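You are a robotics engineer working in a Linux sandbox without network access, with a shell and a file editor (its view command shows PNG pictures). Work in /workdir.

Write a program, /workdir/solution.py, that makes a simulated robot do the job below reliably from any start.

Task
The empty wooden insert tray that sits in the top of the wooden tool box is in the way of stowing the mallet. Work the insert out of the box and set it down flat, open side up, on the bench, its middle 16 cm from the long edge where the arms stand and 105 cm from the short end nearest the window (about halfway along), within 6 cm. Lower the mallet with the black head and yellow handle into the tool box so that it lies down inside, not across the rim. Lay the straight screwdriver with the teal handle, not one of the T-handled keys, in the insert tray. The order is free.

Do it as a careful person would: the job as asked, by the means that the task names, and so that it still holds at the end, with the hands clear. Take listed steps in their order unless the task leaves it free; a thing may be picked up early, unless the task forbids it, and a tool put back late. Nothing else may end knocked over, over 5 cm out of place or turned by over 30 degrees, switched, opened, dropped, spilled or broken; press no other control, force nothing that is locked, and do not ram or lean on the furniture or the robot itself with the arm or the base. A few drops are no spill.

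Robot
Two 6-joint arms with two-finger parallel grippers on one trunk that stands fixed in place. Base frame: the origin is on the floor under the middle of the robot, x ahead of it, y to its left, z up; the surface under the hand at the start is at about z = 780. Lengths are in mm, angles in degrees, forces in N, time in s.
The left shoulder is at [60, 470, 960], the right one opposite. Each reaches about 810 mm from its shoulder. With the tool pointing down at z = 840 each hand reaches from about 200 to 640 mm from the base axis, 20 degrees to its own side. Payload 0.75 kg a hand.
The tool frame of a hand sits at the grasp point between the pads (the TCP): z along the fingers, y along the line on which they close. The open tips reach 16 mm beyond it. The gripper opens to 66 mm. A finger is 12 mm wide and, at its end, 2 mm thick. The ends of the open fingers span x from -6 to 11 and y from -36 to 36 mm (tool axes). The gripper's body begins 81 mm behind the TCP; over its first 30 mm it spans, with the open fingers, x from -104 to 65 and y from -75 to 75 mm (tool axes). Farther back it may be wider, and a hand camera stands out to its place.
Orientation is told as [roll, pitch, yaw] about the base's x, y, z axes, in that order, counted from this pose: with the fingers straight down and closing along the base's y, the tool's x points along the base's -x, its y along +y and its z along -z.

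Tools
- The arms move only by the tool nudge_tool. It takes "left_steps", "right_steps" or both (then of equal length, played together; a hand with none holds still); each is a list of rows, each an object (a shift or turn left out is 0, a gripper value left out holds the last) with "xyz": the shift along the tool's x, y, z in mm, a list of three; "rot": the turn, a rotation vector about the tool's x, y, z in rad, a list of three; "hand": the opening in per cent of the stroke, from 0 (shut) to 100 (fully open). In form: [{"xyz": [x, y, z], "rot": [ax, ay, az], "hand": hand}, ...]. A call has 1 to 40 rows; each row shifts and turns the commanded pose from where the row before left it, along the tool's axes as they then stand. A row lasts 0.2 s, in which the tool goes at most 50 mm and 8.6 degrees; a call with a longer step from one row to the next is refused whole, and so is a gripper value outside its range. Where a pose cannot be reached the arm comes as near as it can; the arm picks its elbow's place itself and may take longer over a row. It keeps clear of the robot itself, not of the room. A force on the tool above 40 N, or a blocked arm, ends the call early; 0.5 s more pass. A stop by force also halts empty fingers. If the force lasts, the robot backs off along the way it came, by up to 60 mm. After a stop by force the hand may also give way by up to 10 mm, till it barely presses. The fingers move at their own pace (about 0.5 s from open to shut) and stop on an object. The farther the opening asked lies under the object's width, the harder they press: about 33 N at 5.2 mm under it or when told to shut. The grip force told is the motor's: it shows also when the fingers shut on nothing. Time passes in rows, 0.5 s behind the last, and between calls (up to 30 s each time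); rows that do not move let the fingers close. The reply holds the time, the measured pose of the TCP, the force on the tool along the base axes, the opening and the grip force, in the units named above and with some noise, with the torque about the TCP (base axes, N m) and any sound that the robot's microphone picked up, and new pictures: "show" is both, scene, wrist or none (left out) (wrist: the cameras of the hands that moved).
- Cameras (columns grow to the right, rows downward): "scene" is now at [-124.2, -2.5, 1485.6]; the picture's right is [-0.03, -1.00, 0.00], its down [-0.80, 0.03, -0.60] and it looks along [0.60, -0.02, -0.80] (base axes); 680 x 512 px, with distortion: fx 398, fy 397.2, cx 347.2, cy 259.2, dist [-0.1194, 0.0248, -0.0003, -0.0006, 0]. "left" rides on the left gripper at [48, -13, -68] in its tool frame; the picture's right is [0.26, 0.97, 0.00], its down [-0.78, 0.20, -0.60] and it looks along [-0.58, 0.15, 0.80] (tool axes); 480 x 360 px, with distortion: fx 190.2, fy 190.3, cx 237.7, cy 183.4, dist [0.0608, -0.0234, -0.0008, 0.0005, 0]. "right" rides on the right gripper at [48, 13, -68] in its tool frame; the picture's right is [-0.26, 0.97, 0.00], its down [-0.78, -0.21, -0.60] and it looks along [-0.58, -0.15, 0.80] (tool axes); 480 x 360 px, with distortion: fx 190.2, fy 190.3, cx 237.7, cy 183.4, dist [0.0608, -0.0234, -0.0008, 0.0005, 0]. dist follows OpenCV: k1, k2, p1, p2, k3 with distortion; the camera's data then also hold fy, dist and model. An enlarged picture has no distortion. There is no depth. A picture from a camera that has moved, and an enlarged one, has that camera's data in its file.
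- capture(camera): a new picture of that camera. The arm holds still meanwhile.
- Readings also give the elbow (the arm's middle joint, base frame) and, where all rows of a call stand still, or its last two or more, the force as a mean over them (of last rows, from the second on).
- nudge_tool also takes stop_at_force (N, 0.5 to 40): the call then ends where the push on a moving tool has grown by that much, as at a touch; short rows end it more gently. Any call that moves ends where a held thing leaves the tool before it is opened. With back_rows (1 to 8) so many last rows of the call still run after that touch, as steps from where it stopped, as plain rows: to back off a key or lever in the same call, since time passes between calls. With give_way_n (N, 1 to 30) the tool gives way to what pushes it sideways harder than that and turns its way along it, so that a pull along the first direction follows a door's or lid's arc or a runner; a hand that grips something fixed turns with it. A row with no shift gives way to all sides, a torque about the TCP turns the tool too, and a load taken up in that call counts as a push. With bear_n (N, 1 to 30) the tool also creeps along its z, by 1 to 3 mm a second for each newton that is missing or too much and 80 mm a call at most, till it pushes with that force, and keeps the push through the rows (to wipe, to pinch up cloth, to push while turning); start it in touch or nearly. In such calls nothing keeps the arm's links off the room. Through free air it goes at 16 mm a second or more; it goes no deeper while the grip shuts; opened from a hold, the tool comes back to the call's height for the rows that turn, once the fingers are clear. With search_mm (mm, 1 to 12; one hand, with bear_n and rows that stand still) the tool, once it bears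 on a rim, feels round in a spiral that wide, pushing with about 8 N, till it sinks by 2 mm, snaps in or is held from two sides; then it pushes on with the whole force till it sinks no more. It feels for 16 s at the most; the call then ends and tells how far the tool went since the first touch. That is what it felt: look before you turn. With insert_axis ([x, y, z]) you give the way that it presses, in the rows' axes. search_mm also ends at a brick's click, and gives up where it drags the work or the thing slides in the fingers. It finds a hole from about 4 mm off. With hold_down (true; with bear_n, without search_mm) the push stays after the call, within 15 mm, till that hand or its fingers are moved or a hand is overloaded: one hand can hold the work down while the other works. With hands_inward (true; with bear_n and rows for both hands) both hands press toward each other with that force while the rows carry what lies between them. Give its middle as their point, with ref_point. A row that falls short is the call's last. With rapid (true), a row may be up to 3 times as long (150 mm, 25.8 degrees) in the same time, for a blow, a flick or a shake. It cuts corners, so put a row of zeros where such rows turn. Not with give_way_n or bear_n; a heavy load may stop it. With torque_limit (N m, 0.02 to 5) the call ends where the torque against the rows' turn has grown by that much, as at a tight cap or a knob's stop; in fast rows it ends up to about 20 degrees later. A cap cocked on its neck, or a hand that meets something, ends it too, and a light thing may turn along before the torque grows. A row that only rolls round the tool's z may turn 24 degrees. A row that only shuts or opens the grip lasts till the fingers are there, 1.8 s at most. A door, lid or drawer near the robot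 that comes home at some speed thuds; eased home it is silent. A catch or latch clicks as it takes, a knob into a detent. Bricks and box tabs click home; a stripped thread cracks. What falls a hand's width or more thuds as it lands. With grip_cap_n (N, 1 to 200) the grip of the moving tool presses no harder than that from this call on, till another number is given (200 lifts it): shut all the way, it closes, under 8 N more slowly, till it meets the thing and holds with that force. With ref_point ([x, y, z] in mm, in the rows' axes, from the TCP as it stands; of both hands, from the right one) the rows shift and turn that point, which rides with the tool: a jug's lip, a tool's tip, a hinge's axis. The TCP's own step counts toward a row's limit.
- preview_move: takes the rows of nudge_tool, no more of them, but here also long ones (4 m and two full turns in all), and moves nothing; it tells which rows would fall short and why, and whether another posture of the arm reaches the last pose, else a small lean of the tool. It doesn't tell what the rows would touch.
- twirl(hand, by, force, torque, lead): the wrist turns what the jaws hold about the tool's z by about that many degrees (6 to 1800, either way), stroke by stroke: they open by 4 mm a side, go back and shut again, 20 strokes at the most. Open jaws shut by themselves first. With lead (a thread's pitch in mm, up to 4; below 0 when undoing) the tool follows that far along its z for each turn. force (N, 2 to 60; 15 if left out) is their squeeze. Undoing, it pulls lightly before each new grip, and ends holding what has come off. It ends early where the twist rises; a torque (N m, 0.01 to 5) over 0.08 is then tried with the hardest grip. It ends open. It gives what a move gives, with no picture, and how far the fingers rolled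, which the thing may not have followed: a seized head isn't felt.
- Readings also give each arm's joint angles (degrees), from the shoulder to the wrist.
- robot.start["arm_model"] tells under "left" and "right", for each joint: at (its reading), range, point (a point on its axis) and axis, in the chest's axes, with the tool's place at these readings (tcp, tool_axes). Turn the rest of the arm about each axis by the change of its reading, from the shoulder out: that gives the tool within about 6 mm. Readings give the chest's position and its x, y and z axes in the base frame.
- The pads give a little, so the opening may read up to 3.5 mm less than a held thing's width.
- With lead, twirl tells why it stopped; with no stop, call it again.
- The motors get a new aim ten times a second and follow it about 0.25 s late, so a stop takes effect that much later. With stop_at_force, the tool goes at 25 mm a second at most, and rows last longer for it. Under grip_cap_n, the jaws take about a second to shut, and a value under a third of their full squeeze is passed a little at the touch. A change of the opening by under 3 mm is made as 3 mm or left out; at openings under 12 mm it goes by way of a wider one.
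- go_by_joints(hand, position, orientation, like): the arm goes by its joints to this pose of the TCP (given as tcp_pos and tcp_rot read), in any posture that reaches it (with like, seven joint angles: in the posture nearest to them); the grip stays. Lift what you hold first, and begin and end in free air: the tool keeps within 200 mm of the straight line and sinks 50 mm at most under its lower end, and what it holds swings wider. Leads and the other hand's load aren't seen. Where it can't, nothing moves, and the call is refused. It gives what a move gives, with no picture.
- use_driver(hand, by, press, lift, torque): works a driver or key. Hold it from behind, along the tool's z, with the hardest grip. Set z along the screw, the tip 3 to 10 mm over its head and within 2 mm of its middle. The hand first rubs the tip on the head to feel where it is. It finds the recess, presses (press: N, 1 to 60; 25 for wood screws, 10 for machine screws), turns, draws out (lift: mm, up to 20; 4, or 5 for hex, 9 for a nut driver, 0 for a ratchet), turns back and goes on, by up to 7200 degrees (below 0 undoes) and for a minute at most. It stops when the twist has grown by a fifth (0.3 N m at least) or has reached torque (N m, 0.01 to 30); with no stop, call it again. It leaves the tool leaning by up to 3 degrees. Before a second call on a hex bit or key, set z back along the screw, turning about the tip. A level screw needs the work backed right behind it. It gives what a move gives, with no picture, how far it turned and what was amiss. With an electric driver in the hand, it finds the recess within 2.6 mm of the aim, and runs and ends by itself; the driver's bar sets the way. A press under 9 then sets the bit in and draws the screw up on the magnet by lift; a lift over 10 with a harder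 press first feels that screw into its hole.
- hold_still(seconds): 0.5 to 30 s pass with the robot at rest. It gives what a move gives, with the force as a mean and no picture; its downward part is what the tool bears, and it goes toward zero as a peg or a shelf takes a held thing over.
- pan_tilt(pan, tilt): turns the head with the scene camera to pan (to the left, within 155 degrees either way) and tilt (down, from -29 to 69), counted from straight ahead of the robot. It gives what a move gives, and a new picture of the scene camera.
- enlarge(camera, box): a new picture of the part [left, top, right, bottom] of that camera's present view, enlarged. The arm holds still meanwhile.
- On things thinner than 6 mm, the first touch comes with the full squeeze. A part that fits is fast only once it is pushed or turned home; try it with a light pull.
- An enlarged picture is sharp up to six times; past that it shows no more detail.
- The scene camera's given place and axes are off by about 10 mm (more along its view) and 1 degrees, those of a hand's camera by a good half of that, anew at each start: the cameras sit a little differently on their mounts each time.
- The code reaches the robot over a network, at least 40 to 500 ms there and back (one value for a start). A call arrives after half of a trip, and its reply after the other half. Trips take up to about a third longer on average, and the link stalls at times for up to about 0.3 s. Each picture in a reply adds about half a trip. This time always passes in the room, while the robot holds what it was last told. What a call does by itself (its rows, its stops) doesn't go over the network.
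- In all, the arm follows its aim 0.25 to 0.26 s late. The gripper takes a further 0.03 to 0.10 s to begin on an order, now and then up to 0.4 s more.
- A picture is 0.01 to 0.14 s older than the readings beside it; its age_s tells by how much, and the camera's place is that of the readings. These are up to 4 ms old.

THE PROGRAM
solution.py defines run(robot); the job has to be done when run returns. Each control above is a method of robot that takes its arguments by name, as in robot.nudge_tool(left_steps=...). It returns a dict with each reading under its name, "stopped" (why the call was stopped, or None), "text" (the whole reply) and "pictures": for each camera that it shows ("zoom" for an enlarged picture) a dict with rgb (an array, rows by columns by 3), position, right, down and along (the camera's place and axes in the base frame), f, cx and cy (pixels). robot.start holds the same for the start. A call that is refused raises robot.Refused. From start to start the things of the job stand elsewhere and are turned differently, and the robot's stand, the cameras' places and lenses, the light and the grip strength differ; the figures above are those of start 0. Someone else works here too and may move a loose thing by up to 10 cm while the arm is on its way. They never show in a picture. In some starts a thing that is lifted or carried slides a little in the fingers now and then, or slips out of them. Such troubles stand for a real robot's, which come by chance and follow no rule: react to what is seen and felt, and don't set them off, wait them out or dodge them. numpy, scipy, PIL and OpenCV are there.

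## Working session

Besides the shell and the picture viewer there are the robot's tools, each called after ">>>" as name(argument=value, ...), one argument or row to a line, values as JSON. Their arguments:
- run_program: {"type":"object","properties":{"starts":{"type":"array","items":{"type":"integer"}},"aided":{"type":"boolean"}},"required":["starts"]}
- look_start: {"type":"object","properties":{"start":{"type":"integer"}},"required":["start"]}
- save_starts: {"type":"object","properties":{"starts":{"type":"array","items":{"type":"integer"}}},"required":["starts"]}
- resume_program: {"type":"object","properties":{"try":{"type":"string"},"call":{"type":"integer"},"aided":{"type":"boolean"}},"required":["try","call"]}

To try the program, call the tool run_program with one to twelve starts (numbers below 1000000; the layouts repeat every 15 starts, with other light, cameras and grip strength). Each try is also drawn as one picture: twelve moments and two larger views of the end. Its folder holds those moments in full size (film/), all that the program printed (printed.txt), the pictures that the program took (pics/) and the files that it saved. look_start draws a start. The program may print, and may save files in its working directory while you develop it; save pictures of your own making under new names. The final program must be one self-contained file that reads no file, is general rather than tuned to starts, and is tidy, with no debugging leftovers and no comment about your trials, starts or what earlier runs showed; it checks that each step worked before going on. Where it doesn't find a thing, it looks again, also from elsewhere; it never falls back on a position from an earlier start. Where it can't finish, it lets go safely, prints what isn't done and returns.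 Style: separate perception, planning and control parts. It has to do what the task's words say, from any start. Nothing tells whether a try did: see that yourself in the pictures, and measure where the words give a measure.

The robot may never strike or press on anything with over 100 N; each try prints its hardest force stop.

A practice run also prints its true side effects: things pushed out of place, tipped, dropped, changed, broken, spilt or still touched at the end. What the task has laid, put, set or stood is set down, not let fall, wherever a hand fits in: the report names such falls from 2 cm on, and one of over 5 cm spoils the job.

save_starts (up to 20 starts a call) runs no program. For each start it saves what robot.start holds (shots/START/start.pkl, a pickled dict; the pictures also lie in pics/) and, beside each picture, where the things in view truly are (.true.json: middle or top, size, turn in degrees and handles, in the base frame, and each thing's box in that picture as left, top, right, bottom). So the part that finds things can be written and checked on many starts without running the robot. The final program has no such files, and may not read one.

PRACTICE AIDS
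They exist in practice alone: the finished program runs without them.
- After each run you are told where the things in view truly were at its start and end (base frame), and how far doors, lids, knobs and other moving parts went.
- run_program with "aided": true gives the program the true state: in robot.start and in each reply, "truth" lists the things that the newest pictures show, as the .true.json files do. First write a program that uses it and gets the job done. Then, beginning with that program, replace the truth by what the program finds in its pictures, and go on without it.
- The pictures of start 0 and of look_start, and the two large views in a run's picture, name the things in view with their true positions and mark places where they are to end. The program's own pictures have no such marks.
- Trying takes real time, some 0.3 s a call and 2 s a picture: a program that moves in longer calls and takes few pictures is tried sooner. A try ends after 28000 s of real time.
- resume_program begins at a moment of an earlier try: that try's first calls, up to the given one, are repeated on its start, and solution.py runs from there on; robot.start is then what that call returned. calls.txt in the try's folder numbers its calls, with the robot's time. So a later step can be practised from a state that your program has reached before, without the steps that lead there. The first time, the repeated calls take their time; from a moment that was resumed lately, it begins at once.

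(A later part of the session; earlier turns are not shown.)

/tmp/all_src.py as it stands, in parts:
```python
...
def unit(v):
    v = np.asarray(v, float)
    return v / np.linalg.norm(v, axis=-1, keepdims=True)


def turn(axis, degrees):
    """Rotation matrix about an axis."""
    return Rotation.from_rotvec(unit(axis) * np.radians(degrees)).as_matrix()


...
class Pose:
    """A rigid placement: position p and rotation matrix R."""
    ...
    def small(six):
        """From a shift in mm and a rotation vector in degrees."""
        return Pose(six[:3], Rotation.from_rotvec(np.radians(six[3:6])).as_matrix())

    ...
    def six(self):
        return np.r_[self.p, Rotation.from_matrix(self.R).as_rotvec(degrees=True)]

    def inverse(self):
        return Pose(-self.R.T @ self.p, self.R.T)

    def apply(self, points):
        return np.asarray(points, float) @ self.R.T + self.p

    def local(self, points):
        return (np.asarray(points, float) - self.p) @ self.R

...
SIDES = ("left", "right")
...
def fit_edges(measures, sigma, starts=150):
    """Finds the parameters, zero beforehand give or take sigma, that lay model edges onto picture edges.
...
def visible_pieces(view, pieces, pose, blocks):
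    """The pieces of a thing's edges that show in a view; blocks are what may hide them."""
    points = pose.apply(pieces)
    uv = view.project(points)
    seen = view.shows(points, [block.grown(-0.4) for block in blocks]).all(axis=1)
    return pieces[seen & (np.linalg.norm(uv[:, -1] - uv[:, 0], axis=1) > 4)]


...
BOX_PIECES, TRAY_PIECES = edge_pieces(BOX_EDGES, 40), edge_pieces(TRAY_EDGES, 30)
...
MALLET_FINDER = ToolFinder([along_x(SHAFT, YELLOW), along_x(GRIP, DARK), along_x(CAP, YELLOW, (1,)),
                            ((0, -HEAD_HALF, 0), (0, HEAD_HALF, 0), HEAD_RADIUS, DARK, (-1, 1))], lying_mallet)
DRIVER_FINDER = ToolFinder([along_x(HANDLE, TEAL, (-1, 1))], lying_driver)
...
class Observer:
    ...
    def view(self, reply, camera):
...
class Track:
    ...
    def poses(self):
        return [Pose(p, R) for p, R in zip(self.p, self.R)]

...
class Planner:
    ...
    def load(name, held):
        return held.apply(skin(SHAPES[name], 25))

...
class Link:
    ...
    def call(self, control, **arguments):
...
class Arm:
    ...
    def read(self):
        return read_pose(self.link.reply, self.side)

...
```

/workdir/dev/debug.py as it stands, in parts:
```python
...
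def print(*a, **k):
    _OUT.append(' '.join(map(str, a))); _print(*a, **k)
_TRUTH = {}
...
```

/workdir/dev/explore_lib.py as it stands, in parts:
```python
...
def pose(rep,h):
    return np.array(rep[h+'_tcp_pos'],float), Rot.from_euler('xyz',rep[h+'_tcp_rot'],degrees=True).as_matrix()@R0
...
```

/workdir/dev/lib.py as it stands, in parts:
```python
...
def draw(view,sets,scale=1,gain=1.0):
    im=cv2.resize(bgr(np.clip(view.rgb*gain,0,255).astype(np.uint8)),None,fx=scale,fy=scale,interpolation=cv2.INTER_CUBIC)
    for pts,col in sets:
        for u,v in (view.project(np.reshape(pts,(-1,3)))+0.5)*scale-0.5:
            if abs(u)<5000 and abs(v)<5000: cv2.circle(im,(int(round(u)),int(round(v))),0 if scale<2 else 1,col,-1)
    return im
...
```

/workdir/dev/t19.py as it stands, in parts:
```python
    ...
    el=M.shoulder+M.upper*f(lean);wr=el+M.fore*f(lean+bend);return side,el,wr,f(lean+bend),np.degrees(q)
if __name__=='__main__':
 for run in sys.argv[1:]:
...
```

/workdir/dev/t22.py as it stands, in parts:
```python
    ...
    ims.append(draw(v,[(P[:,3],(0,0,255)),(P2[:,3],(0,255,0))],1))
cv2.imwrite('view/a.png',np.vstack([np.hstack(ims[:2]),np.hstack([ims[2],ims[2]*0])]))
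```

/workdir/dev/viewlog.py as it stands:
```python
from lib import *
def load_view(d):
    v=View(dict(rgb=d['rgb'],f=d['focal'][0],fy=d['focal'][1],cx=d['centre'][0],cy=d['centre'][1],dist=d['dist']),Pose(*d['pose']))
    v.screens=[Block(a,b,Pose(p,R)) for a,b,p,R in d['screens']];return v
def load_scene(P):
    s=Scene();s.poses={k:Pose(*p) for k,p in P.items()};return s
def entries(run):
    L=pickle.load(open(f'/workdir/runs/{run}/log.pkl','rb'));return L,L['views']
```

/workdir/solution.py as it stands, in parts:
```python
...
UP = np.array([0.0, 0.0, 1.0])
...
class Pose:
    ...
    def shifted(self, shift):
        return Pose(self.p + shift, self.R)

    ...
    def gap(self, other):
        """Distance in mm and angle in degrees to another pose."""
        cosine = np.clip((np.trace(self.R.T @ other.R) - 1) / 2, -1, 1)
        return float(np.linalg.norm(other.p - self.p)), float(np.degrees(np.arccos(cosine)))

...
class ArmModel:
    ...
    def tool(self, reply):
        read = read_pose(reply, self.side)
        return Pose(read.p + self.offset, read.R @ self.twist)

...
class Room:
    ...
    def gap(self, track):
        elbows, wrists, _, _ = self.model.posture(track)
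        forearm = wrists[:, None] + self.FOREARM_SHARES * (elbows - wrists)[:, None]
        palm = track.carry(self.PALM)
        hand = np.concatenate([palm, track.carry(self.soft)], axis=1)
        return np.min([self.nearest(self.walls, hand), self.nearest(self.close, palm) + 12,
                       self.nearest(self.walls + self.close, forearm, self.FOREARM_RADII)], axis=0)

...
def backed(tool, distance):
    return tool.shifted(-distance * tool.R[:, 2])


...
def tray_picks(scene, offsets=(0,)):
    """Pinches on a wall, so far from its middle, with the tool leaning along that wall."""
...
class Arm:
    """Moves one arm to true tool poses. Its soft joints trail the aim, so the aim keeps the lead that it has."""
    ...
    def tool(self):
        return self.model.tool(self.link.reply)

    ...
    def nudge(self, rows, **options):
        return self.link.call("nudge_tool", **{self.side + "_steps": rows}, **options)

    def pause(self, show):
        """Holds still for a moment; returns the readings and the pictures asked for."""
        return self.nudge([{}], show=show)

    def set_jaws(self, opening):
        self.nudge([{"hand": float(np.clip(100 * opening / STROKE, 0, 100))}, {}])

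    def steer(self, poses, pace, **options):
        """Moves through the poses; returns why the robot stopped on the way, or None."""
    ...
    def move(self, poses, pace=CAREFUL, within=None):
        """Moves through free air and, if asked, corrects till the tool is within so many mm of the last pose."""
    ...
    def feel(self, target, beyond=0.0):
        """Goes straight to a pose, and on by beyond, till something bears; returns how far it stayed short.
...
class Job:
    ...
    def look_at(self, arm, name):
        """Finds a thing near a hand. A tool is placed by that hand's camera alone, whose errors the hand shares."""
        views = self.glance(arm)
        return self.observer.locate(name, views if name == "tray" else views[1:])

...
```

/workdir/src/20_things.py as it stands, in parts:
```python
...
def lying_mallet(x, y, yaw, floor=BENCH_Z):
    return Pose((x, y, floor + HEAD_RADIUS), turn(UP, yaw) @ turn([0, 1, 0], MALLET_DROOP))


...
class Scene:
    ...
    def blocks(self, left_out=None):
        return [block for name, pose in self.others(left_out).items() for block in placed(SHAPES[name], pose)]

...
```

View /workdir/runs/015_start47/film.png

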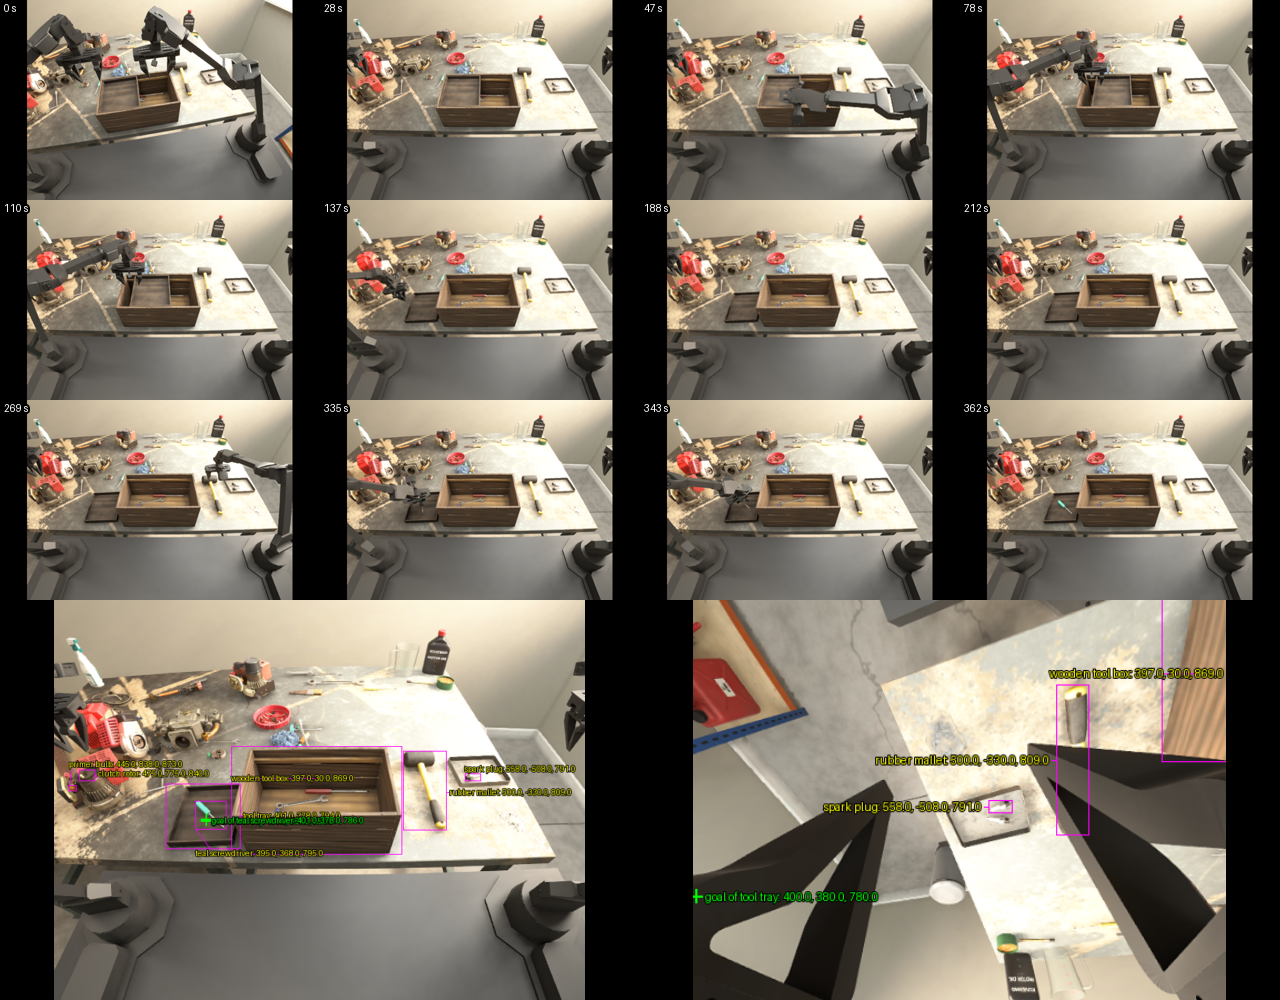

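```bash
cd /workdir && cat > dev/t23.py <<'E'
from viewlog import *
for run in sys.argv[1:]:
    L,V=entries(run);out=[]
    for i,(c,k,r) in enumerate(L['log']):
        for h in SIDES:
            if h+'_steps' in k and k[h+'_steps'][0].get('hand')==0: out.append(f"[{i+1}]{h[0]} w{r[h+'_gripper_width']} f{r[h+'_grasp_force']}")
    print(run,*out)
E
python dev/t23.py 014_start1 014_start5 015_start45 015_start47 015_start48 015_start49 015_start50 015_start53
cat > dev/sv.py <<'E'
# usage: sv.py run call[:viewindex] ...   draws logged views with the estimate (red) and the truth (green)
from viewlog import *
def outline_pts(name,pose):
    if name in('box','tray'): return pose.apply(BOX_PIECES if name=='box' else TRAY_PIECES).reshape(-1,3)
    f=MALLET_FINDER if name=='mallet' else DRIVER_FINDER
    return pose.apply(np.concatenate([f.whole.centres]+([np.outer(np.linspace(35,120,9),(1,0,0))] if name!='mallet' else [])))
if __name__=='__main__':
    ims=[];run=None
    for a in sys.argv[1:]:
        if 'start' in a: run=a;L,V=entries(run);continue
        n,_,k=a.partition(':');e=[e for e in V if e[0]==int(n) and e[2]!='box'] or [e for e in V if e[0]==int(n)]
        e=e[-1];v=load_view(e[3][int(k or -1)]);s=load_scene(e[4]);sets=[]
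        if e[2] in s.poses: sets.append((outline_pts(e[2],s.poses[e[2]]),(0,0,255)))
        im=draw(v,sets,1);im=cv2.resize(im,(480,360));cv2.putText(im,f'{run[4:]} {a} {e[1]} {e[2]}',(4,14),0,.45,(255,0,255),1);ims.append(im)
    while len(ims)%3: ims.append(ims[0]*0)
    cv2.imwrite('view/a.png',np.vstack([np.hstack(ims[i:i+3]) for i in range(0,len(ims),3)]))
E
grep -n "locate mallet\|pick r\|held mallet\|Trying" runs/015_start53/dbg.txt | cut -c1-130 | head -24
```

```text
014_start1 [28]r w5.5 f28.1 [48]l w5.5 f28.3 [78]r w21.3 f28.0 [109]r w19.6 f28.7 [144]l w16.0 f27.9
014_start5 [27]r w5.5 f32.8 [45]l w16.1 f32.5
015_start45 [25]r w5.7 f27.9 [45]l w5.7 f28.6 [70]r w22.7 f28.1 [113]r w23.2 f27.9 [152]l w15.9 f28.0
015_start47 [23]r w5.7 f22.2 [41]l w5.8 f21.8 [58]l w5.7 f22.1 [77]r w21.4 f22.0 [124]l w16.3 f22.4
015_start48 [27]r w5.7 f33.3 [47]l w5.7 f33.1 [75]r w20.4 f33.0
015_start49 [23]r w5.8 f30.3 [40]l w5.8 f30.1 [66]r w20.2 f29.8 [106]l w15.8 f30.4
015_start50 [25]r w5.6 f32.9 [43]l w5.6 f32.9 [72]r w22.6 f33.4 [122]l w16.2 f32.7
015_start53 [30]r w5.9 f32.7 [49]l w5.5 f33.5 [120]l w16.0 f33.2
11:[13] locate mallet True [ 582. -121.4 809. ] 4.9 ERRmid [ 5.8 12.7 -6.8] -2.1 truetilt 0
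19:[18] pick r tray_pulls 0.54 [336.4 23.3 951.1] x1 t35>-179
33:[36] locate mallet True [ 582.3 -122. 809. ] 5.0 ERRmid [ 6.1 12.4 -6.8] -2.0 truetilt 0
57:[62] locate mallet True [ 582. -122.6 809. ] 5.2 ERRmid [ 5.8 12.2 -6.8] -1.8 truetilt 0
59:[64] pick r far_mallet_picks 1.26 [ 636.8 -122. 812.4] x170 t40>-121
62:[68] locate mallet False [ 582. -122.6 809. ] 5.2 ERRmid [ 5.8 12.2 -6.8] -1.8 truetilt 0
63:Trying again: the mallet is not where it was.
66:[70] locate mallet True [ 582.3 -123.7 809. ] 5.4 ERRmid [ 6.1 11.7 -6.8] -1.6 truetilt 0
68:[72] pick r far_mallet_picks 1.26 [ 637.2 -122.9 812.4] x171 t40>-121
71:[76] locate mallet False [ 582.3 -123.7 809. ] 5.4 ERRmid [ 6.1 11.7 -6.8] -1.6 truetilt 0
72:Trying again: the mallet is not where it was.
75:[78] locate mallet True [ 582.3 -120.4 809. ] 4.6 ERRmid [ 6.2 13.1 -6.8] -2.4 truetilt 0
77:[80] pick r far_mallet_picks 1.27 [ 638. -120.2 812.2] x173 t38>-115
80:[84] locate mallet True [768.3 447.9 809. ] 74.8 ERRmid [ 96.4 696.7 -6.8] 67.8 truetilt 0
81:Trying again: the mallet has moved.
84:[86] locate mallet True [ 582.4 -120.4 809. ] 4.6 ERRmid [ 6.3 13. -6.8] -2.4 truetilt 0
86:[88] pick r far_mallet_picks 1.27 [ 637.3 -120.4 812.4] x170 t40>-122
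89:[92] locate mallet False [ 582.4 -120.4 809. ] 4.6 ERRmid [ 6.3 13. -6.8] -2.4 truetilt 0
90:Trying again: the mallet is not where it was.
93:[94] locate mallet True [ 582.3 -121.1 809. ] 4.8 ERRmid [ 6.1 12.9 -6.8] -2.2 truetilt 0
95:[96] pick r far_mallet_picks 1.27 [ 637.1 -120.9 812.4] x170 t40>-122
98:[100] locate mallet False [ 582.3 -121.1 809. ] 4.8 ERRmid [ 6.1 12.9 -6.8] -2.2 truetilt 0
99:Trying again: the mallet is not where it was.
102:[102] locate mallet True [ 582.2 -120.5 809. ] 4.7 ERRmid [ 6. 13.1 -6.8] -2.3 truetilt 0
```

```bash
cd /workdir && for r in 45 49; do echo == $r; grep -v "hand . False\|locate screw\|locate tray\|STOP row.*changed" runs/015_start$r/dbg.txt | awk '/mallet_picks/{f=1} /driver_picks/{f=0} f' | cut -c1-150 | sed 's/lead.*F/F/'; done
```

```text
== 45
[62] pick r mallet_picks 0.20 [ 547.5 -339.3 804. ] x-160 t13>-160 (2s)
[64] move2 r [ 531.7 -345.1 877.1] x-160 t13>-160 off [-2.2 6.2 1.7] 1.2 F [-15. -4. 0.] w 65.6
[65] locate mallet True [ 589.9 -324. 809. ] -158.3 ERRmid [-11.1 -7.3 -6.8] 1.7 truetilt 0
[67] move1 r [ 529. -348.3 839.1] x-158 t13>-158 off [-2.3 0.4 -1.3] 0.3 F [2. 1. 5.] w 61.6
[69] feel -0.1 r [ 536.5 -345.3 804. ] x-158 t13>-158 off [2.5 0.2 0.6] 0.5 F [-14. -3. 4.] w 61.6
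[70] jaws 0 -> 22.7
[72] move1 r [ 536.5 -345.3 844. ] x-158 t13>-158 off [1.2 0.1 2.2] 0.3 F [ 16. 4. -12.] w 22.7
[73] held mallet [-8. -2. -1.4 -1.8 0.2 0.4] tilt 3.9 ERRmid [-1. -1.1 -7.1] 1.9 truetilt 0
[75] move3 r [ 341.6 -96.7 1044.6] x90 t20>-85 off [ 0.7 -0.6 0.5] 0.3 F [1. 1. 2.] w 22.7
[76] hand r True [-5.2 -3.3 -5.4] [1.6 2.4 2. ]
[76] held mallet [ 7.4 2.3 4.9 -6.4 -2. -2.7] tilt 32.2 ERRmid [ 1.9 -1.9 -4.3] -2.1 truetilt 38
[77] move1 r [ 330.5 -96.7 1025.2] x94 t11>-46 off [0.4 1.8 3.9] 1.2 F [-12. -16. -13.] w 22.7
[78] held mallet [ 1.1 -3.9 -8.2 -9.7 -3.9 2.7] tilt 26.9 ERRmid [-0.2 0.1 -3.1] 1.4 truetilt 28
[80] move1 r [ 320.9 -102.3 1039. ] x87 t22>-44 off [-1.7 -0.9 1.2] 0.3 F [ 7. 8. -8.] w 22.7
[81] held mallet [ 4.9 2.9 7.3 -12.2 3.5 -1.9] tilt 28.7 ERRmid [ 2.9 3.4 -3.7] -0.8 truetilt 37
[82] held mallet [-0.3 1. 0.9 -0. 0.7 -0.5] tilt 28.3 ERRmid [ 3.3 2.9 -4.4] -1.6 truetilt 38
[84] move3 r [ 542.6 -347.1 860.6] x-150 t33>140 off [2.2 0.7 0.9] 0.5 F [-15. -6. -0.] w 22.7
[85] held mallet [-6.5 -2. -6. 9.4 -1.3 2.9] tilt 9.8 ERRmid [-5.9 -1.5 -1.7] 1.7 truetilt 27
[87] move1 r [ 535.7 -348.5 864.2] x-154 t26>149 off [-0.5 -0.7 -0.8] 0.6 F [ 15. 6. -11.] w 22.7
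[91] feel 7.2 r [ 535.7 -348.5 804.2] x-154 t26>149 off [3.1 2.6 7.2] 1.1 F [12. 4. 6.] w 22.7
[93] move1 r [ 535.7 -348.5 864.2] x-154 t26>149 off [ 2.4 1.2 -3.2] 0.2 F [ -0. 0. -10.] w 44.6
Trying again: the mallet could not be set down in its place.
[94] move2 r [ 299.7 -520. 1150. ] x180 t0>-180 off [11.1 -1.1 7.8] 0.9 F [ 3. 1. -7.] w 44.6
[95] locate mallet True [ 601.4 -326.4 809. ] -159.6 ERRmid [-0.8 0.3 -6.8] 0.4 truetilt 0
[98] pick r mallet_picks 0.19 [ 547.5 -346.4 804. ] x-160 t13>-160 (2s)
[101] move1 r [ 531.7 -352.2 877.1] x-160 t13>-160 off [ 1. 1. -1.1] 0.3 F [-15. -4. 1.] w 65.6
[102] locate mallet True [ 580.9 -335.7 809. ] -157.0 ERRmid [-19.1 -14.5 -6.8] 3.0 truetilt 0
[102] pick r mallet_picks 0.25 [ 528. -358.1 804. ] x-157 t13>-157 (3s)
[104] move1 r [ 512.4 -364.7 877.1] x-157 t13>-157 off [ 1.5 -0.1 1.8] 0.4 F [ 1. 1. -7.] w 65.6
[105] locate mallet True [ 572.5 -334.4 809. ] -154.5 ERRmid [-25.2 -18.4 -6.8] 5.5 truetilt 0
[110] move1 r [ 513.3 -362.6 839.1] x-155 t13>-155 off [-1.7 -0.7 -2.4] 0.6 F [ 6. -0. -7.] w 61.6
[112] feel -0.8 r [ 520.6 -359.1 804. ] x-155 t13>-155 off [2.2 3. 0.1] 0.3 F [-8. -2. 5.] w 61.6
[113] jaws 0 -> 23.2
[115] move1 r [ 520.6 -359.1 844. ] x-155 t13>-155 off [-1.9 -2.5 -0.8] 0.4 F [ 6. 1. -14.] w 22.7
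[116] held mallet [-18.8 -1.4 -28.6 -6. -17.9 -0.8] tilt 16.4 ERRmid [-6.1 0.8 -7. ] 0.4 truetilt 16
[119] move3 r [ 344.9 18.3 1013.9] x-87 t29>-102 off [-1.4 -0.1 -0.2] 0.1 F [16. 21. -1.] w 22.7
[120] held mallet [-1.4 5.5 15.9 10.9 6. -3.3] tilt 12.6 ERRmid [-6.5 -1.8 -6.6] -3.1 truetilt 2
[122] move1 r [ 332.6 23.9 1007.4] x-89 t23>-75 off [ 1. -2.9 -0.7] 0.6 F [1. 2. 2.] w 22.7
[123] held mallet [-0.7 0.5 -4.9 1.8 -1.6 -0.4] tilt 2.5 ERRmid [-7. -1.3 -7.6] -4.9 truetilt 11
[125] move1 r [ 332.7 23.3 1010. ] x-90 t25>-72 off [-0.1 1.2 -1.3] 0.4 F [ -2. -1. -12.] w 22.7
[129] feel 0.6 r [332.7 23.4 857.5] x-89 t27>-73 off [1.4 1.7 0.6] 0.5 F [-10. -13. -2.] w 22.7
[130] move1 r [332.7 23.4 857.5] x-89 t27>-73 off [ 0.2 -0.8 -3.9] 0.3 F [ 6. 6. -4.] w 22.7
[134] feel 11.1 r [332.7 23.5 812.5] x-89 t28>-74 off [-0.1 4.2 11.2] 1.4 F [2. 5. 8.] w 22.7
[136] move1 r [ 332.7 23.3 1010. ] x-90 t25>-72 off [ 5. 3.6 -6.6] 0.2 F [-6. -9. -7.] w 44.8
[137] locate mallet False [334.5 107.3 819. ] -90.3 ERRmid [ -4.2 -4. -13.8] -3.3 truetilt 3
[138] move1 r [ 299.7 -520. 1150. ] x180 t0>-180 off [-3.3 -1.9 9.4] 1.3 F [ -8. 3. -10.] w 44.8
[139] locate mallet True [342.5 108.1 819. ] -88.5 ERRmid [ 7.8 -3.2 -13.8] -1.5 truetilt 3
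== 49
[58] pick r mallet_picks 0.49 [ 604.2 -300. 804.1] x168 t17>168 (2s)
[60] move2 r [ 582.7 -295.7 875.8] x168 t17>168 off [-2.4 3.1 -4.7] 1.5 F [-18. -6. 1.] w 65.5
[61] locate mallet True [ 561. -292.2 809. ] -11.1 ERRmid [13.9 -6.3 -6.8] 0.9 truetilt 0
[63] move1 r [ 608.1 -301.4 838.5] x169 t17>169 off [-0.6 0.4 -0.5] 0.4 F [-19. -7. 2.] w 61.6
[65] feel 0.0 r [ 618.5 -303.4 804.1] x169 t17>169 off [ 0.3 -0.4 0.2] 0.2 F [-20. -6. 4.] w 61.6
[66] jaws 0 -> 20.2
[68] move1 r [ 618.5 -303.4 844.1] x169 t17>169 off [ 1.3 -1.8 0.6] 0.5 F [ 6. 1. -12.] w 20.2
[69] held mallet [ -8.2 -3.7 -31.3 0.9 -12.1 2.5] tilt 9.6 ERRmid [ 8.8 -2.9 -25.5] 3.0 truetilt 18
[70] move4 r [ 436.8 -39.8 1050.3] x-93 t28>-94 off [3.5 1.6 5.6] 1.5 F [-22. -19. -16.] w 20.2
[71] hand r True [-0.7 -7.3 -0.1] [-0.5 0.3 -2.6]
[71] held mallet [ 5.1 -1.4 -1.5 -7.8 -11.7 -0.4] tilt 32.0 ERRmid [-4.1 4.8 -2.1] 3.2 truetilt 31
[72] held mallet [-0.3 0.2 0.2 -0.6 0.1 -0.1] tilt 32.0 ERRmid [-3.9 4.7 -1.9] 3.0 truetilt 32
[77] feel 38.1 r [438.3 -37.3 780. ] x-93 t28>-90 off [ 0.1 4.2 38.1] 2.1 F [-18. -16. 8.] w 20.2
[79] move1 r [ 438.4 -33.1 1008. ] x-91 t29>-92 off [ 1.6 1.3 -3.6] 0.5 F [-0. -1. -8.] w 45.0
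Trying again: the mallet could not be set down in its place.
[80] move1 r [ 299.9 -520. 1150.1] x180 t0>-180 off [-3.9 1.2 9.6] 1.6 F [ -7. 2. -12.] w 45.0
[81] locate mallet False
[83] viewpoint l 70
[83] viewpoint r 82
[85] move2 r [448.8 -81.1 980. ] x87 t20>-135 off [ 2.1 -2.6 -8.7] 2.1 F [-12. -13. -3.] w 65.9
[86] hand r True [-1.8 -7.7 -0.1] [ 1.8 -1. -2.7]
[86] locate mallet True [444.7 109.4 819. ] -93.8 ERRmid [ -5.9 -47.7 -13.8] 179.2 truetilt 3
[86] pick l mallet_picks 0.37 [440.8 51. 814.1] x86 t17>86 (3s)
[87] move2 r [ 299.9 -520. 1150.1] x180 t0>-180 off [-2.9 6.4 7.8] 2.1 F [ 1. -0. -10.] w 65.9
[89] move2 l [442.3 72.9 885.8] x86 t17>86 off [-2.4 -2.4 -5.6] 1.9 F [-16. 15. 2.] w 65.9
[90] hand l True [ 0.6 -3.2 3.7] [-0.7 0.2 1.9]
[90] locate mallet False [445.3 109.3 819. ] -94.0 ERRmid [ -5.7 -47.7 -13.8] 179.0 truetilt 3
Trying again: the mallet is not where it was.
[91] move2 l [ 299.9 520. 1150.1] x180 t0>-180 off [5.1 2.4 2.8] 1.6 F [ -5. -2. -11.] w 65.9
[92] locate mallet False
[94] viewpoint l 79
[94] viewpoint r 62
[96] move1 l [ 342.7 187.2 1060. ] x135 t20>135 off [-1.8 0.3 -1.6] 1.4 F [-10. 11. -6.] w 65.9
[97] hand l True [ 0.9 -2. 2.9] [-1.6 -1.2 2.1]
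[97] locate mallet True [ 436.6 -110. 819. ] 86.8 ERRmid [ 1.9 -6.9 -13.8] -0.2 truetilt 3
```

```bash
cd /workdir && python dev/sv.py 015_start47 88 71 015_start53 68 015_start45 65 78 015_start49 61 69 71 86
```

```text
(no output)
```

View /workdir/view/a.png

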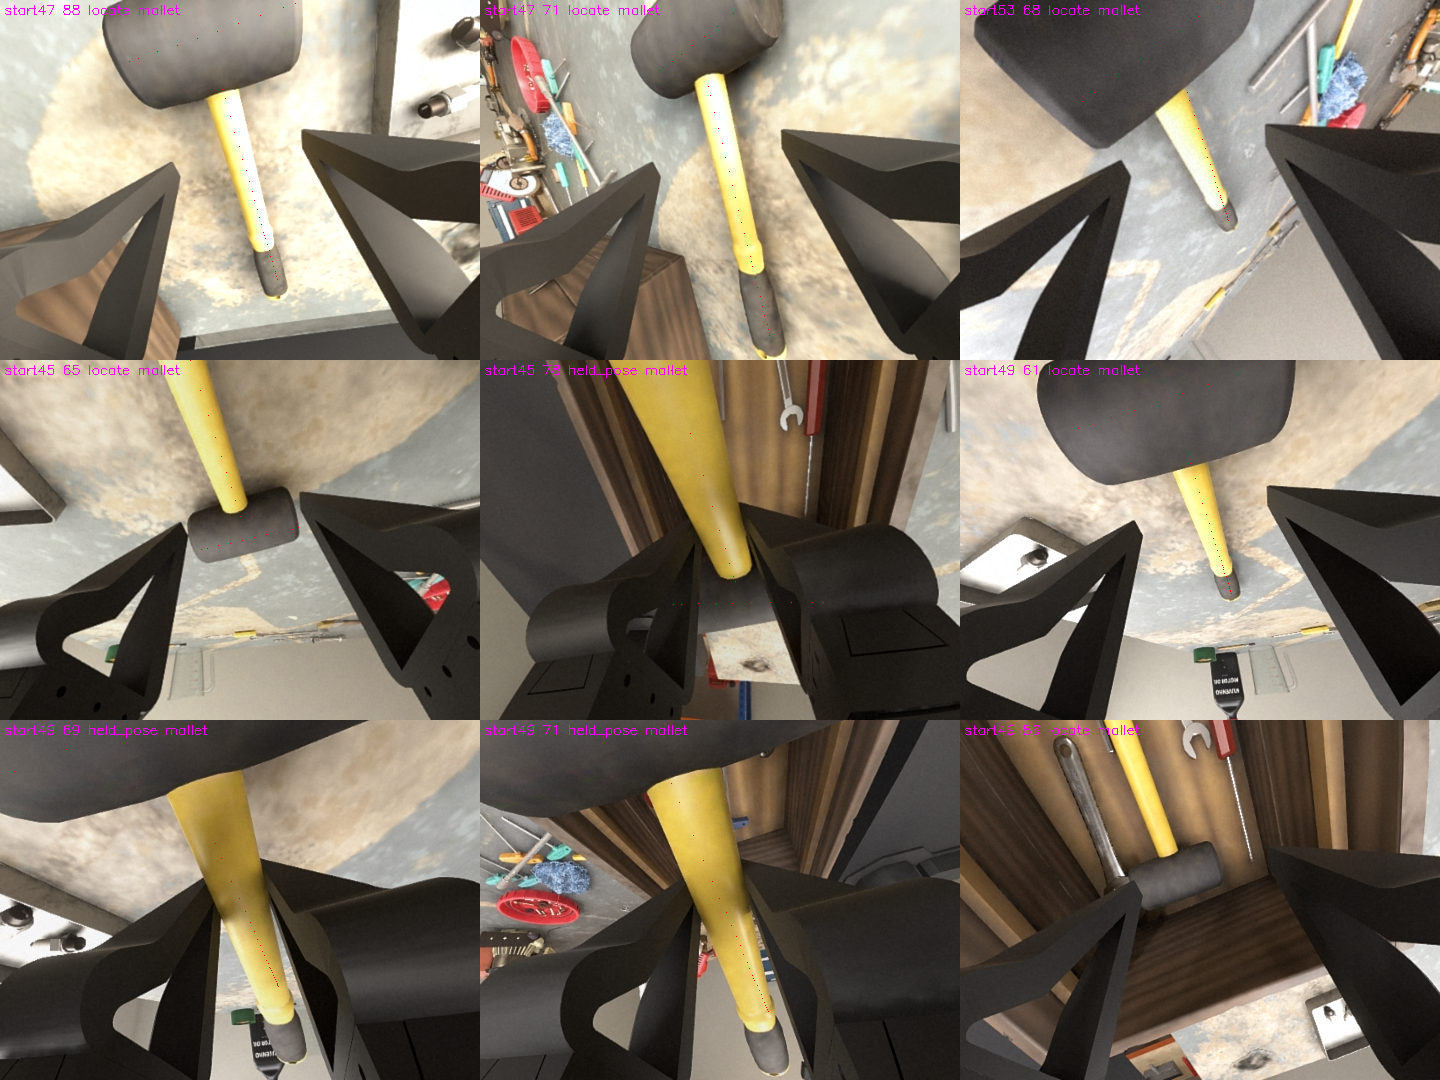

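```bash
cd /workdir && cat dev/exp_lift.py; sed -n '26,45p' runs/015_start47/calls.txt; python - <<'E'
import pickle
L=pickle.load(open('/workdir/runs/015_start47/log.pkl','rb'))
for i in (40,41,42,57,58,59,60,61,76,77,78,79):
    c,k,r=L['log'][i];h='left' if i<70 else 'right'
    print(i+1,r['time'],r[h+'_tcp_pos'],r[h+'_gripper_width'],r[h+'_grasp_force'],[l for l in r['text'].split('\n') if 'sound' in l or 'hear' in l],[(t['centre'],t['tilt']) for t in r.get('truth',[]) if t['name']==('tool tray' if i<70 else 'rubber mallet') and 'centre' in t])
E
```

```text
ST={'stopped': None, 'time': 0.0, 'left_tcp_pos': [311.4, 169.2, 1144.5], 'left_tcp_rot': [0.6, 0.4, -0.1], 'left_force': [1.1, -0.5, 0.9], 'left_torque': [-0.01, 0.03, 0.0], 'left_gripper_width': 65.9, 'left_grasp_force': 0.1, 'left_joint angles': [50.1, 10.2, 0.0, 60.5, 0.0, 110.1, 50.0], 'left_elbow': [132.0, 383.9, 1245.1], 'right_tcp_pos': [275.9, -89.9, 1144.3], 'right_tcp_rot': [-0.5, 0.3, 0.1], 'right_force': [1.1, 0.7, 0.6], 'right_torque': [0.02, 0.02, 0.0], 'right_gripper_width': 65.9, 'right_grasp_force': 0.0, 'right_joint angles': [60.4, 22.1, 0.0, 42.4, 0.0, 116.1, 60.3], 'right_elbow': [142.8, -324.1, 1215.1], 'chest position': [-0.1, 0.1, 960.2], 'chest axes': [[1.0, 0.0, 0.0], [0.0, 1.0, 0.0], [0.0, 0.0, 1.0]], 'head pan, tilt': [-9.0, 47.4], 'arm_model': {'left': {'at': [50.1, 10.16, 0.0, 60.48, 0.0, 110.08, 50.0], 'range': [[-175.0, 175.0], [-104.0, 70.0], [0.0, 0.0], [2.0, 178.0], [-175.0, 175.0], [-105.0, 126.0], [-175.0, 175.0]], 'point': [[60.0, 470.0, -48.0], [60.0, 470.0, 0.0], [60.0, 470.0, 0.0], [131.5, 384.4, 284.8], [252.6, 239.6, 351.1], [313.1, 167.3, 384.2], [312.2, 168.3, 279.5]], 'axis': [[0.0, 0.0, -1.0], [0.7672, 0.6414, 0.0], [0.0, 0.0, 0.0], [0.7672, 0.6414, 0.0], [-0.6051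, 0.7238, -0.3314], [0.7672, 0.6414, 0.0001], [0.008, -0.0097, 0.9999]], 'slides': [False, False, False, False, False, False, False], 'tcp': [311.6, 169.2, 184.5], 'tool_axes': [[-1.0, 0.001, 0.0072], [0.0011, 1.0, 0.0097], [-0.0072, 0.0097, -0.9999]]}, 'right': {'at': [60.39, 22.14, 0.0, 42.43, 0.0, 116.06, 60.28], 'range': [[-175.0, 175.0], [-104.0, 70.0], [0.0, 0.0], [2.0, 178.0], [-175.0, 175.0], [-105.0, 126.0], [-175.0, 175.0]], 'point': [[60.0, -470.0, -48.1], [60.0, -470.0, 0.0], [60.0, -470.0, 0.0], [143.1, -323.7, 255.4], [232.4, -166.7, 341.3], [277.0, -88.2, 384.3], [276.4, -89.2, 279.5]], 'axis': [[0.0, 0.0, 1.0], [-0.8694, 0.4941, 0.0], [0.0, 0.0, 0.0], [-0.8694, 0.4941, 0.0], [0.4462, 0.7852, 0.4294], [-0.8694, 0.4941, -0.0001], [-0.0054, -0.0096, -0.9999]], 'slides': [False, False, False, False, False, False, False], 'tcp': [276.0, -90.1, 184.5], 'tool_axes': [[-1.0, -0.001, 0.0046], [-0.001, 1.0, -0.0096], [-0.0046, -0.0096, -0.9999]]}}, 'pictures': {'scene': {'position': [-118.6, -14.0, 1494.6], 'right': [-0.1571, -0.9876, 0.0], 'down': [-0.7265, 0.1156, -0.6774], 'along': [0.669, -0.1064, -0.7356]}, 'right': {'position': [228.6, -76.5, 1212.2], 'right': [0.2544, 0.9671, -0.0118], 'down': [0.7792, -0.1976, 0.5948], 'along': [0.5729, -0.1606, -0.8038]}, 'left': {'position': [265.1, 156.9, 1212.7], 'right': [-0.2555, 0.9668, 0.01], 'down': [0.7806, 0.2001, 0.5921], 'along': [0.5705, 0.159, -0.8058]}}}
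def run(robot):
    link=Link(robot);M=ArmModel(ST,'right');arm=Arm(link,M);home=arm.read;arm.aim=home.shifted((5,0,3));arm.drive=np.array([1.,-1])
    inward=unit((M.shoulder-home.p)*[1,1,0])
    def go(shift,pace,tag):
        st=arm.steer([home.shifted(shift)],pace);rd=arm.read;d=rd.p-home.p;r=link.reply
        print(tag,(st or '')[:17],f"t {r['time']:.0f} in {d@inward:.0f} up {d[2]:.0f} lead {(arm.aim.p-rd.p)@inward:.0f},{(arm.aim.p-rd.p)[2]:.0f} sp {606-np.linalg.norm(rd.apply((0,0,-200))-M.shoulder):.0f} F {-np.array(r['right_force'])@inward:.0f},{r['right_force'][2]:.0f}")
    C=Arm.CAREFUL
    for k in range(2):
        go(40*UP,C,'lift');go(40*UP,C,'lift2')
        go(70*UP+80*inward,C,'in');go(70*UP+80*inward,C,'in2');go(40*UP+10*inward,C,'out');go(0*UP,C,'down')
    go(40*UP+50*inward,C,'diag');go(0*UP,C,'down')
26 59.4 s nudge_tool
27 60.9 s nudge_tool
28 66.4 s nudge_tool
29 67.8 s pan_tilt
30 69.9 s enlarge
31 73.3 s nudge_tool
32 76.6 s nudge_tool
33 77.7 s nudge_tool
34 80.3 s nudge_tool
35 81.4 s nudge_tool
36 82.5 s nudge_tool
37 84.2 s nudge_tool
38 86.5 s nudge_tool
39 87.6 s nudge_tool
40 89.0 s nudge_tool
41 90.5 s nudge_tool
42 93.0 s nudge_tool
43 94.5 s nudge_tool
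44 95.6 s nudge_tool
45 98.9 s nudge_tool
41 90.5 [395.5, 154.3, 949.4] 5.8 21.8 [] [([390.0, 59.0, 942.0], 0)]
42 93.0 [392.8, 159.1, 1007.5] 0.0 17.3 [] [([390.0, 68.0, 942.0], 0)]
43 94.5 [392.8, 159.1, 1007.2] 26.9 0.1 [] [([390.0, 68.0, 942.0], 0)]
58 123.0 [395.0, 164.6, 949.4] 5.7 22.1 [] [([390.0, 69.0, 942.0], 0)]
59 124.7 [396.7, 164.6, 997.2] 7.2 21.8 [] [([391.0, 70.0, 974.0], 9)]
60 125.8 [395.5, 164.1, 1005.6] 7.2 22.0 [] [([391.0, 69.0, 984.0], 8)]
61 126.9 [395.4, 163.9, 1006.6] 7.2 22.3 [] [([391.0, 69.0, 985.0], 8)]
62 137.1 [401.0, 475.4, 868.9] 0.0 17.8 [] [([404.0, 375.0, 794.0], 0)]
77 170.9 [651.0, -308.4, 809.2] 21.4 22.0 [] [([598.0, -298.0, 809.0], 0)]
78 172.6 [650.4, -310.3, 842.5] 27.4 0.8 [] [([605.0, -298.0, 854.0], 20)]
79 173.7 [650.3, -310.6, 842.8] 24.3 21.7 [] [([605.0, -298.0, 855.0], 20)]
80 178.9 [560.5, -325.7, 911.6] 0.0 16.0 [] [([500.0, -330.0, 809.0], 0)]
```

```bash
cd /workdir && cat > dev/exp_tray.py <<'E'

def _deliver(self, arm, load, places, lifted):
    for cap, up in ((22, -6), (22, 0), (22, 4), (19, -6), (19, 0), (16, -6), (13, -6), (200, 4), (200, 8)):
        arm.set_jaws(40)
        pick = next(p for p in tray_picks(self.scene) if p.tool.gap(arm.tool)[1] < 3 and p.tool.gap(arm.tool)[0] < 90)
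        arm.move([pick.ready], within=5)
        self.look_at(arm, 'tray')
        pick = next(p for p in tray_picks(self.scene) if p.tool.gap(arm.tool)[1] < 3 and p.tool.gap(arm.tool)[0] < 90)
        arm.move([backed(pick.tool, 25)], within=3)
        arm.move([pick.tool.shifted(max(up, 0) * UP)], Arm.FEELING, within=1.2)
        if up < 0:
            arm.steer([pick.tool.shifted(-14 * UP)], Arm.FEELING)
        z = arm.tool.p[2] - pick.tool.p[2]
        arm.nudge([{'hand': 0}, {}, {}], grip_cap_n=cap)
        base = arm.tool
        w0 = arm.opening, self.link.reply['left_grasp_force']
        out = []
        for poses in ([base.shifted(55 * UP)], [base.shifted((0, 40, 55)), base.shifted((0, 0, 55))] * 2):
            st = arm.steer(poses, Arm.CAREFUL)
            arm.pause('scene')
            out.append((st and st[25:45], arm.opening, self.link.reply['left_grasp_force'], _TRUTH['tool tray']['tilt']))
            if st: break
        print(cap, up, f'z {z:.1f}', w0, out)
        if not st:
            arm.move([base.shifted(8 * UP)], within=4); arm.feel(base)
        arm.nudge([{'hand': 60}], grip_cap_n=200)
    raise KeyboardInterrupt
Job.deliver = _deliver
_run0 = _run
def _run(robot):
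    try: _run0(robot)
    except KeyboardInterrupt: pass
E
cat src/*.py dev/debug.py dev/exp_tray.py > solution.py
```

```text
(no output)
```

>>> run_program(
  starts=[48],
  aided=true,
)

```text
start 48: the program ran to its end; ended at 302 s after 211 calls; force stops 0; side effects: none; picture: runs/016_start48/film.png
truly, at the start (base frame, mm): tool tray middle [340.0, 69.0, 942.0], turned -90.0 degrees; stone workbench top [800.0, 340.0, 780.0], turned -90.0 degrees; rubber mallet middle [561.0, -301.0, 809.0], turned -177.0 degrees; wooden tool box middle [347.0, -20.0, 869.0], turned -90.0 degrees; teal screwdriver middle [621.0, 245.0, 789.0], turned -6.0 degrees; tool tray top [340.0, 69.0, 934.0], turned -90.0 degrees; adjustable spanner middle [259.0, -85.0, 798.0], turned -89.0 degrees; long T-handle hex key middle [324.0, 50.0, 795.0], turned -96.0 degrees; 13 mm spanner middle [394.0, 34.0, 794.0], turned -78.0 degrees; long red screwdriver middle [435.0, -78.0, 800.0], turned -91.0 degrees
truly, at the end (base frame, mm): tool tray middle [341.0, -19.0, 942.0], turned -90.0 degrees; stone workbench top [800.0, 340.0, 780.0], turned -90.0 degrees; rubber mallet middle [561.0, -301.0, 809.0], turned -177.0 degrees; wooden tool box middle [347.0, -20.0, 869.0], turned -90.0 degrees; teal screwdriver middle [621.0, 245.0, 789.0], turned -6.0 degrees; tool tray top [341.0, -19.0, 934.0], turned -90.0 degrees; long T-handle hex key middle [324.0, 50.0, 795.0], turned -96.0 degrees; 13 mm spanner middle [394.0, 34.0, 794.0], turned -78.0 degrees; long red screwdriver middle [435.0, -78.0, 800.0], turned -91.0 degrees; small screwdriver middle [595.0, 99.0, 786.0], turned 162.0 degrees; 4.5 mm T-handle hex key middle [666.0, 18.0, 785.0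], turned -80.0 degrees; long T-spanner middle [702.0, 36.0, 796.0], turned 16.0 degrees; spark plug middle [508.0, -558.0, 791.0], turned -78.0 degrees; spark plug middle [547.0, -568.0, 790.0], turned -107.0 degrees; blue rag middle [720.0, 117.0, 793.0]; steel parts tray middle [540.0, -590.0, 791.0], turned -86.0 degrees
truly, parts that move: clutch rotor turns from 0 (shut) to 360 (open) degrees: -0 at the start, -0 to -0 on the way, -0 at the end; primer bulb slides from 0 (shut) to 6 (open) mm: -0 at the start, -0 to -0 on the way, -0 at the end; choke lever turns from 0 (shut) to 60 (open) degrees: 0 at the start, 0 to 0 on the way, 0 at the end
22 -6 z -1.6 (6.0, 19.8) [(None, 6.6, 21.7, 6), (None, 7.2, 21.4, 7)]
22 0 z -0.7 (5.7, 20.1) [(None, 6.9, 20.8, 8), (None, 6.9, 21.8, 8)]
22 4 z 3.6 (5.7, 20.5) [('nd): the held thing ', 0.6, 0.1, 0)]
19 -6 z -2.4 (5.7, 20.3) [(None, 6.9, 21.3, 8), (None, 7.2, 20.1, 8)]
19 0 z -0.8 (5.7, 19.6) [(None, 7.2, 20.3, 8), (None, 7.2, 20.1, 8)]
16 -6 z -1.0 (14.1, 13.3) [(None, 7.5, 17.7, 10), (None, 7.5, 18.1, 9)]
13 -6 z -2.8 (14.1, 11.6) [(None, 7.2, 15.2, 10), (None, 9.0, 15.4, 16)]
200 4 z 4.9 (5.7, 33.1) [(None, 5.7, 32.9, 2), (None, 5.7, 33.0, 2)]
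200 8 z 5.4 (5.7, 32.8) [('nd): the held thing ', 0.0, 25.5, 0)]
```

```bash
cd /workdir && cat > dev/turned.py <<'E'
class Turned:
    """A convex turned part: its radii at stations along the x axis of a frame."""

    def __init__(self, profile, frame=Pose(), oval=1.0):
        self.frame, self.oval = frame, oval
        self.stations, self.radii = np.array(profile, float).T
        x = np.union1d(self.stations, np.arange(self.stations[0], self.stations[-1], 12.0))
        angles = np.linspace(0, 2 * np.pi, 48, endpoint=False)
        circle = np.c_[0 * angles, np.cos(angles), oval * np.sin(angles)]
        self.mesh = frame.apply(np.interp(x, self.stations, self.radii)[:, None, None] * circle + x[:, None, None] * (1, 0, 0)).reshape(-1, 3)

    def hides(self, eye, points):
        rays = points - eye
        back = np.arange(1.5, 130, 4.0)[:, None, None] * unit(rays)
        q = self.frame.local(points - back)
        return (np.hypot(q[..., 1], q[..., 2] / self.oval) < np.interp(q[..., 0], self.stations, self.radii, 0, 0) - 0.8).any(axis=0)

    def outline(self, camera, step):
        """Pieces of its outline, each spanning that angle (rad), as seen by a camera."""
        q = camera.local(self.mesh)
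        q = q[(q[:, 2] > 15) & (np.abs(q[:, :2]).max(axis=1) < 2.5 * q[:, 2])]
        if len(q) < 3:
            return np.zeros((0, 7, 3))
        flat = np.c_[q[:, :2], np.ones(len(q))] / q[:, 2:]
        ring = cv2.convexHull(flat[:, :2].astype(np.float32), returnPoints=False)[:, 0]
        ring = flat[np.r_[ring, ring[0]]]
        along = np.r_[0, np.cumsum(np.linalg.norm(np.diff(ring[:, :2], axis=0), axis=1))]
        count = max(6, int(along[-1] / step))
        at = (np.arange(count)[:, None] + np.linspace(0.08, 0.92, 7)) * along[-1] / count
        u, v, w = (np.interp(at, along, column) for column in ring.T)
        return camera.apply(np.stack([u / w, v / w, 1 / w], axis=-1))


def turned_pieces(view, parts, pose, others):
    camera = pose.inverse() @ view.pose
    pieces = np.concatenate([part.outline(camera, 14 / view.focal[0]) for part in parts])
    pieces = visible_pieces(view, pieces, pose, others) if len(pieces) else pieces
    for part in parts:
        pieces = pieces[~part.hides(camera.p, pieces[:, ::3].reshape(-1, 3)).reshape(-1, 3).any(axis=1)]
    return pieces
E
cat > dev/t24.py <<'E'
from viewlog import *
exec(open('dev/turned.py').read())
HEADF=Pose(R=turn(UP,90))
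def mk(s):
    R,Rend,H,ch,r1,r2,ov,g0,gr,g1,cr,end,col=s
    head=[(-H,Rend-ch),(-H+ch,Rend)]+[(x*(H-ch),R-(R-Rend)*x*x) for x in(-.66,-.33,0,.33,.66)]+[(H-ch,Rend),(H,Rend-ch)]
    return [Turned(head,HEADF),Turned([(R-1,r1),(g0-15,r2)],oval=ov),Turned([(g0-15,col),(g0,col)],oval=ov),Turned([(g0,gr),(g1,gr)],oval=ov),Turned([(g1,cr),(end-6,cr),(end,cr-5)],oval=ov)]
S0=np.array([29,27,50.5,3,11.5,11.5,1.0,188,15.5,273,14,290,13.])
if __name__=='__main__':
    items=[]
    for run in sorted(glob.glob('runs/01[245]_start*')):
        run=run[5:];L,V=entries(run)
        for n,kind,name,vs,P,a,T in V:
            if name=='mallet' and kind=='locate' and len(vs)==1 and vs[0]['rgb'].shape[1]==480 and T['mallet'] is not None and T['mallet'][2]==0:
                t=T['mallet'];pose=lying_mallet(t[0][0],t[0][1],t[1]);v=load_view(vs[0])
                if np.linalg.norm(v.pose.p-pose.p)<260 and all(v.pose.gap(o[1].pose)[0]>6 for o in items): items.append((f'{run[4:]}:{n}',v,pose,load_scene(P).blocks('mallet')))
    pickle.dump([(n,dict(rgb=v.rgb,pose=(v.pose.p,v.pose.R),focal=v.focal,centre=v.centre,dist=v.dist,screens=[(b.low,b.high,b.frame.p,b.frame.R) for b in v.screens]),(p.p,p.R),[(b.low,b.high,b.frame.p,b.frame.R) for b in o]) for n,v,p,o in items],open('dev/mallet_views.pkl','wb'))
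    parts=mk(S0);ims=[]
    for n,v,pose,others in items:
        p=pose
        for sc in(1,.4,.2):
            around=p;pcs=turned_pieces(v,parts,p,others);piv=Pose((60,0,0))
            x,score,cov=fit_edges([(v,lambda x:(v.pose.inverse()@around@piv@Pose.small(x)@piv.inverse()).apply(pcs))],np.array([7,7,5,2,2,2])*sc,200)
            p=around@piv@Pose.small(x)@piv.inverse()
        print(n,len(pcs),round(score,2),((pose@piv).inverse()@p@piv).six())
        ims.append(draw(v,[(p.apply(pcs[:,::2]),(0,0,255))],2)[:,200:800])
    ims=ims[:6];cv2.imwrite('view/a.png',np.vstack([np.hstack(ims[i:i+3]) for i in range(0,6,3)]))
E
python dev/t24.py
```

```text
start1:68 54 0.82 [ 1.7 -3.   0.6 -0.1  0.  -0.3]
start1:70 39 0.84 [ 1.2 -0.2  2.5  0.9 -1.9  1.1]
start1:93 43 0.89 [0.4 3.1 0.2 1.6 0.6 0.6]
start1:101 49 0.7 [-1.1 -0.2 -4.3 -0.6  1.7  0.3]
start1:103 53 0.78 [-1.7  0.2 -1.1 -0.3  2.1  0.4]
start45:65 39 0.89 [ 7.9  2.9 -8.   2.  -4.1  1.1]
start45:102 39 0.9 [ 11.8   4.7 -10.5   4.3  -4.2   1.3]
start45:105 40 0.67 [  4.2   4.2 -10.   -0.8  -2.4   1. ]
start47:71 61 0.76 [-5.4  1.2  0.7 -1.  -2.4  0.7]
start47:88 56 0.83 [ 1.7 -3.8 -2.2 -1.2 -4.6  0.1]
start48:67 55 0.72 [-11.4  -8.7   4.   -0.3   5.4   2.8]
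start48:69 62 0.69 [-12.5  -5.6  -2.9  -1.9   2.2   3.6]
start49:61 53 0.85 [ 4.2 -5.  -0.5  0.4 -0.   0.4]
start50:64 44 0.79 [-4.4  2.  -0.6  0.6 -1.2 -0.2]
start50:66 39 0.79 [-3.7  4.3 -1.6  1.1 -0.2 -0.7]
start53:68 55 0.84 [ 0.8  3.5 -2.4 -1.4 -2.5 -1. ]
start53:84 57 0.82 [ 2.5  4.3 -4.5 -1.1 -2.5 -1.2]
```

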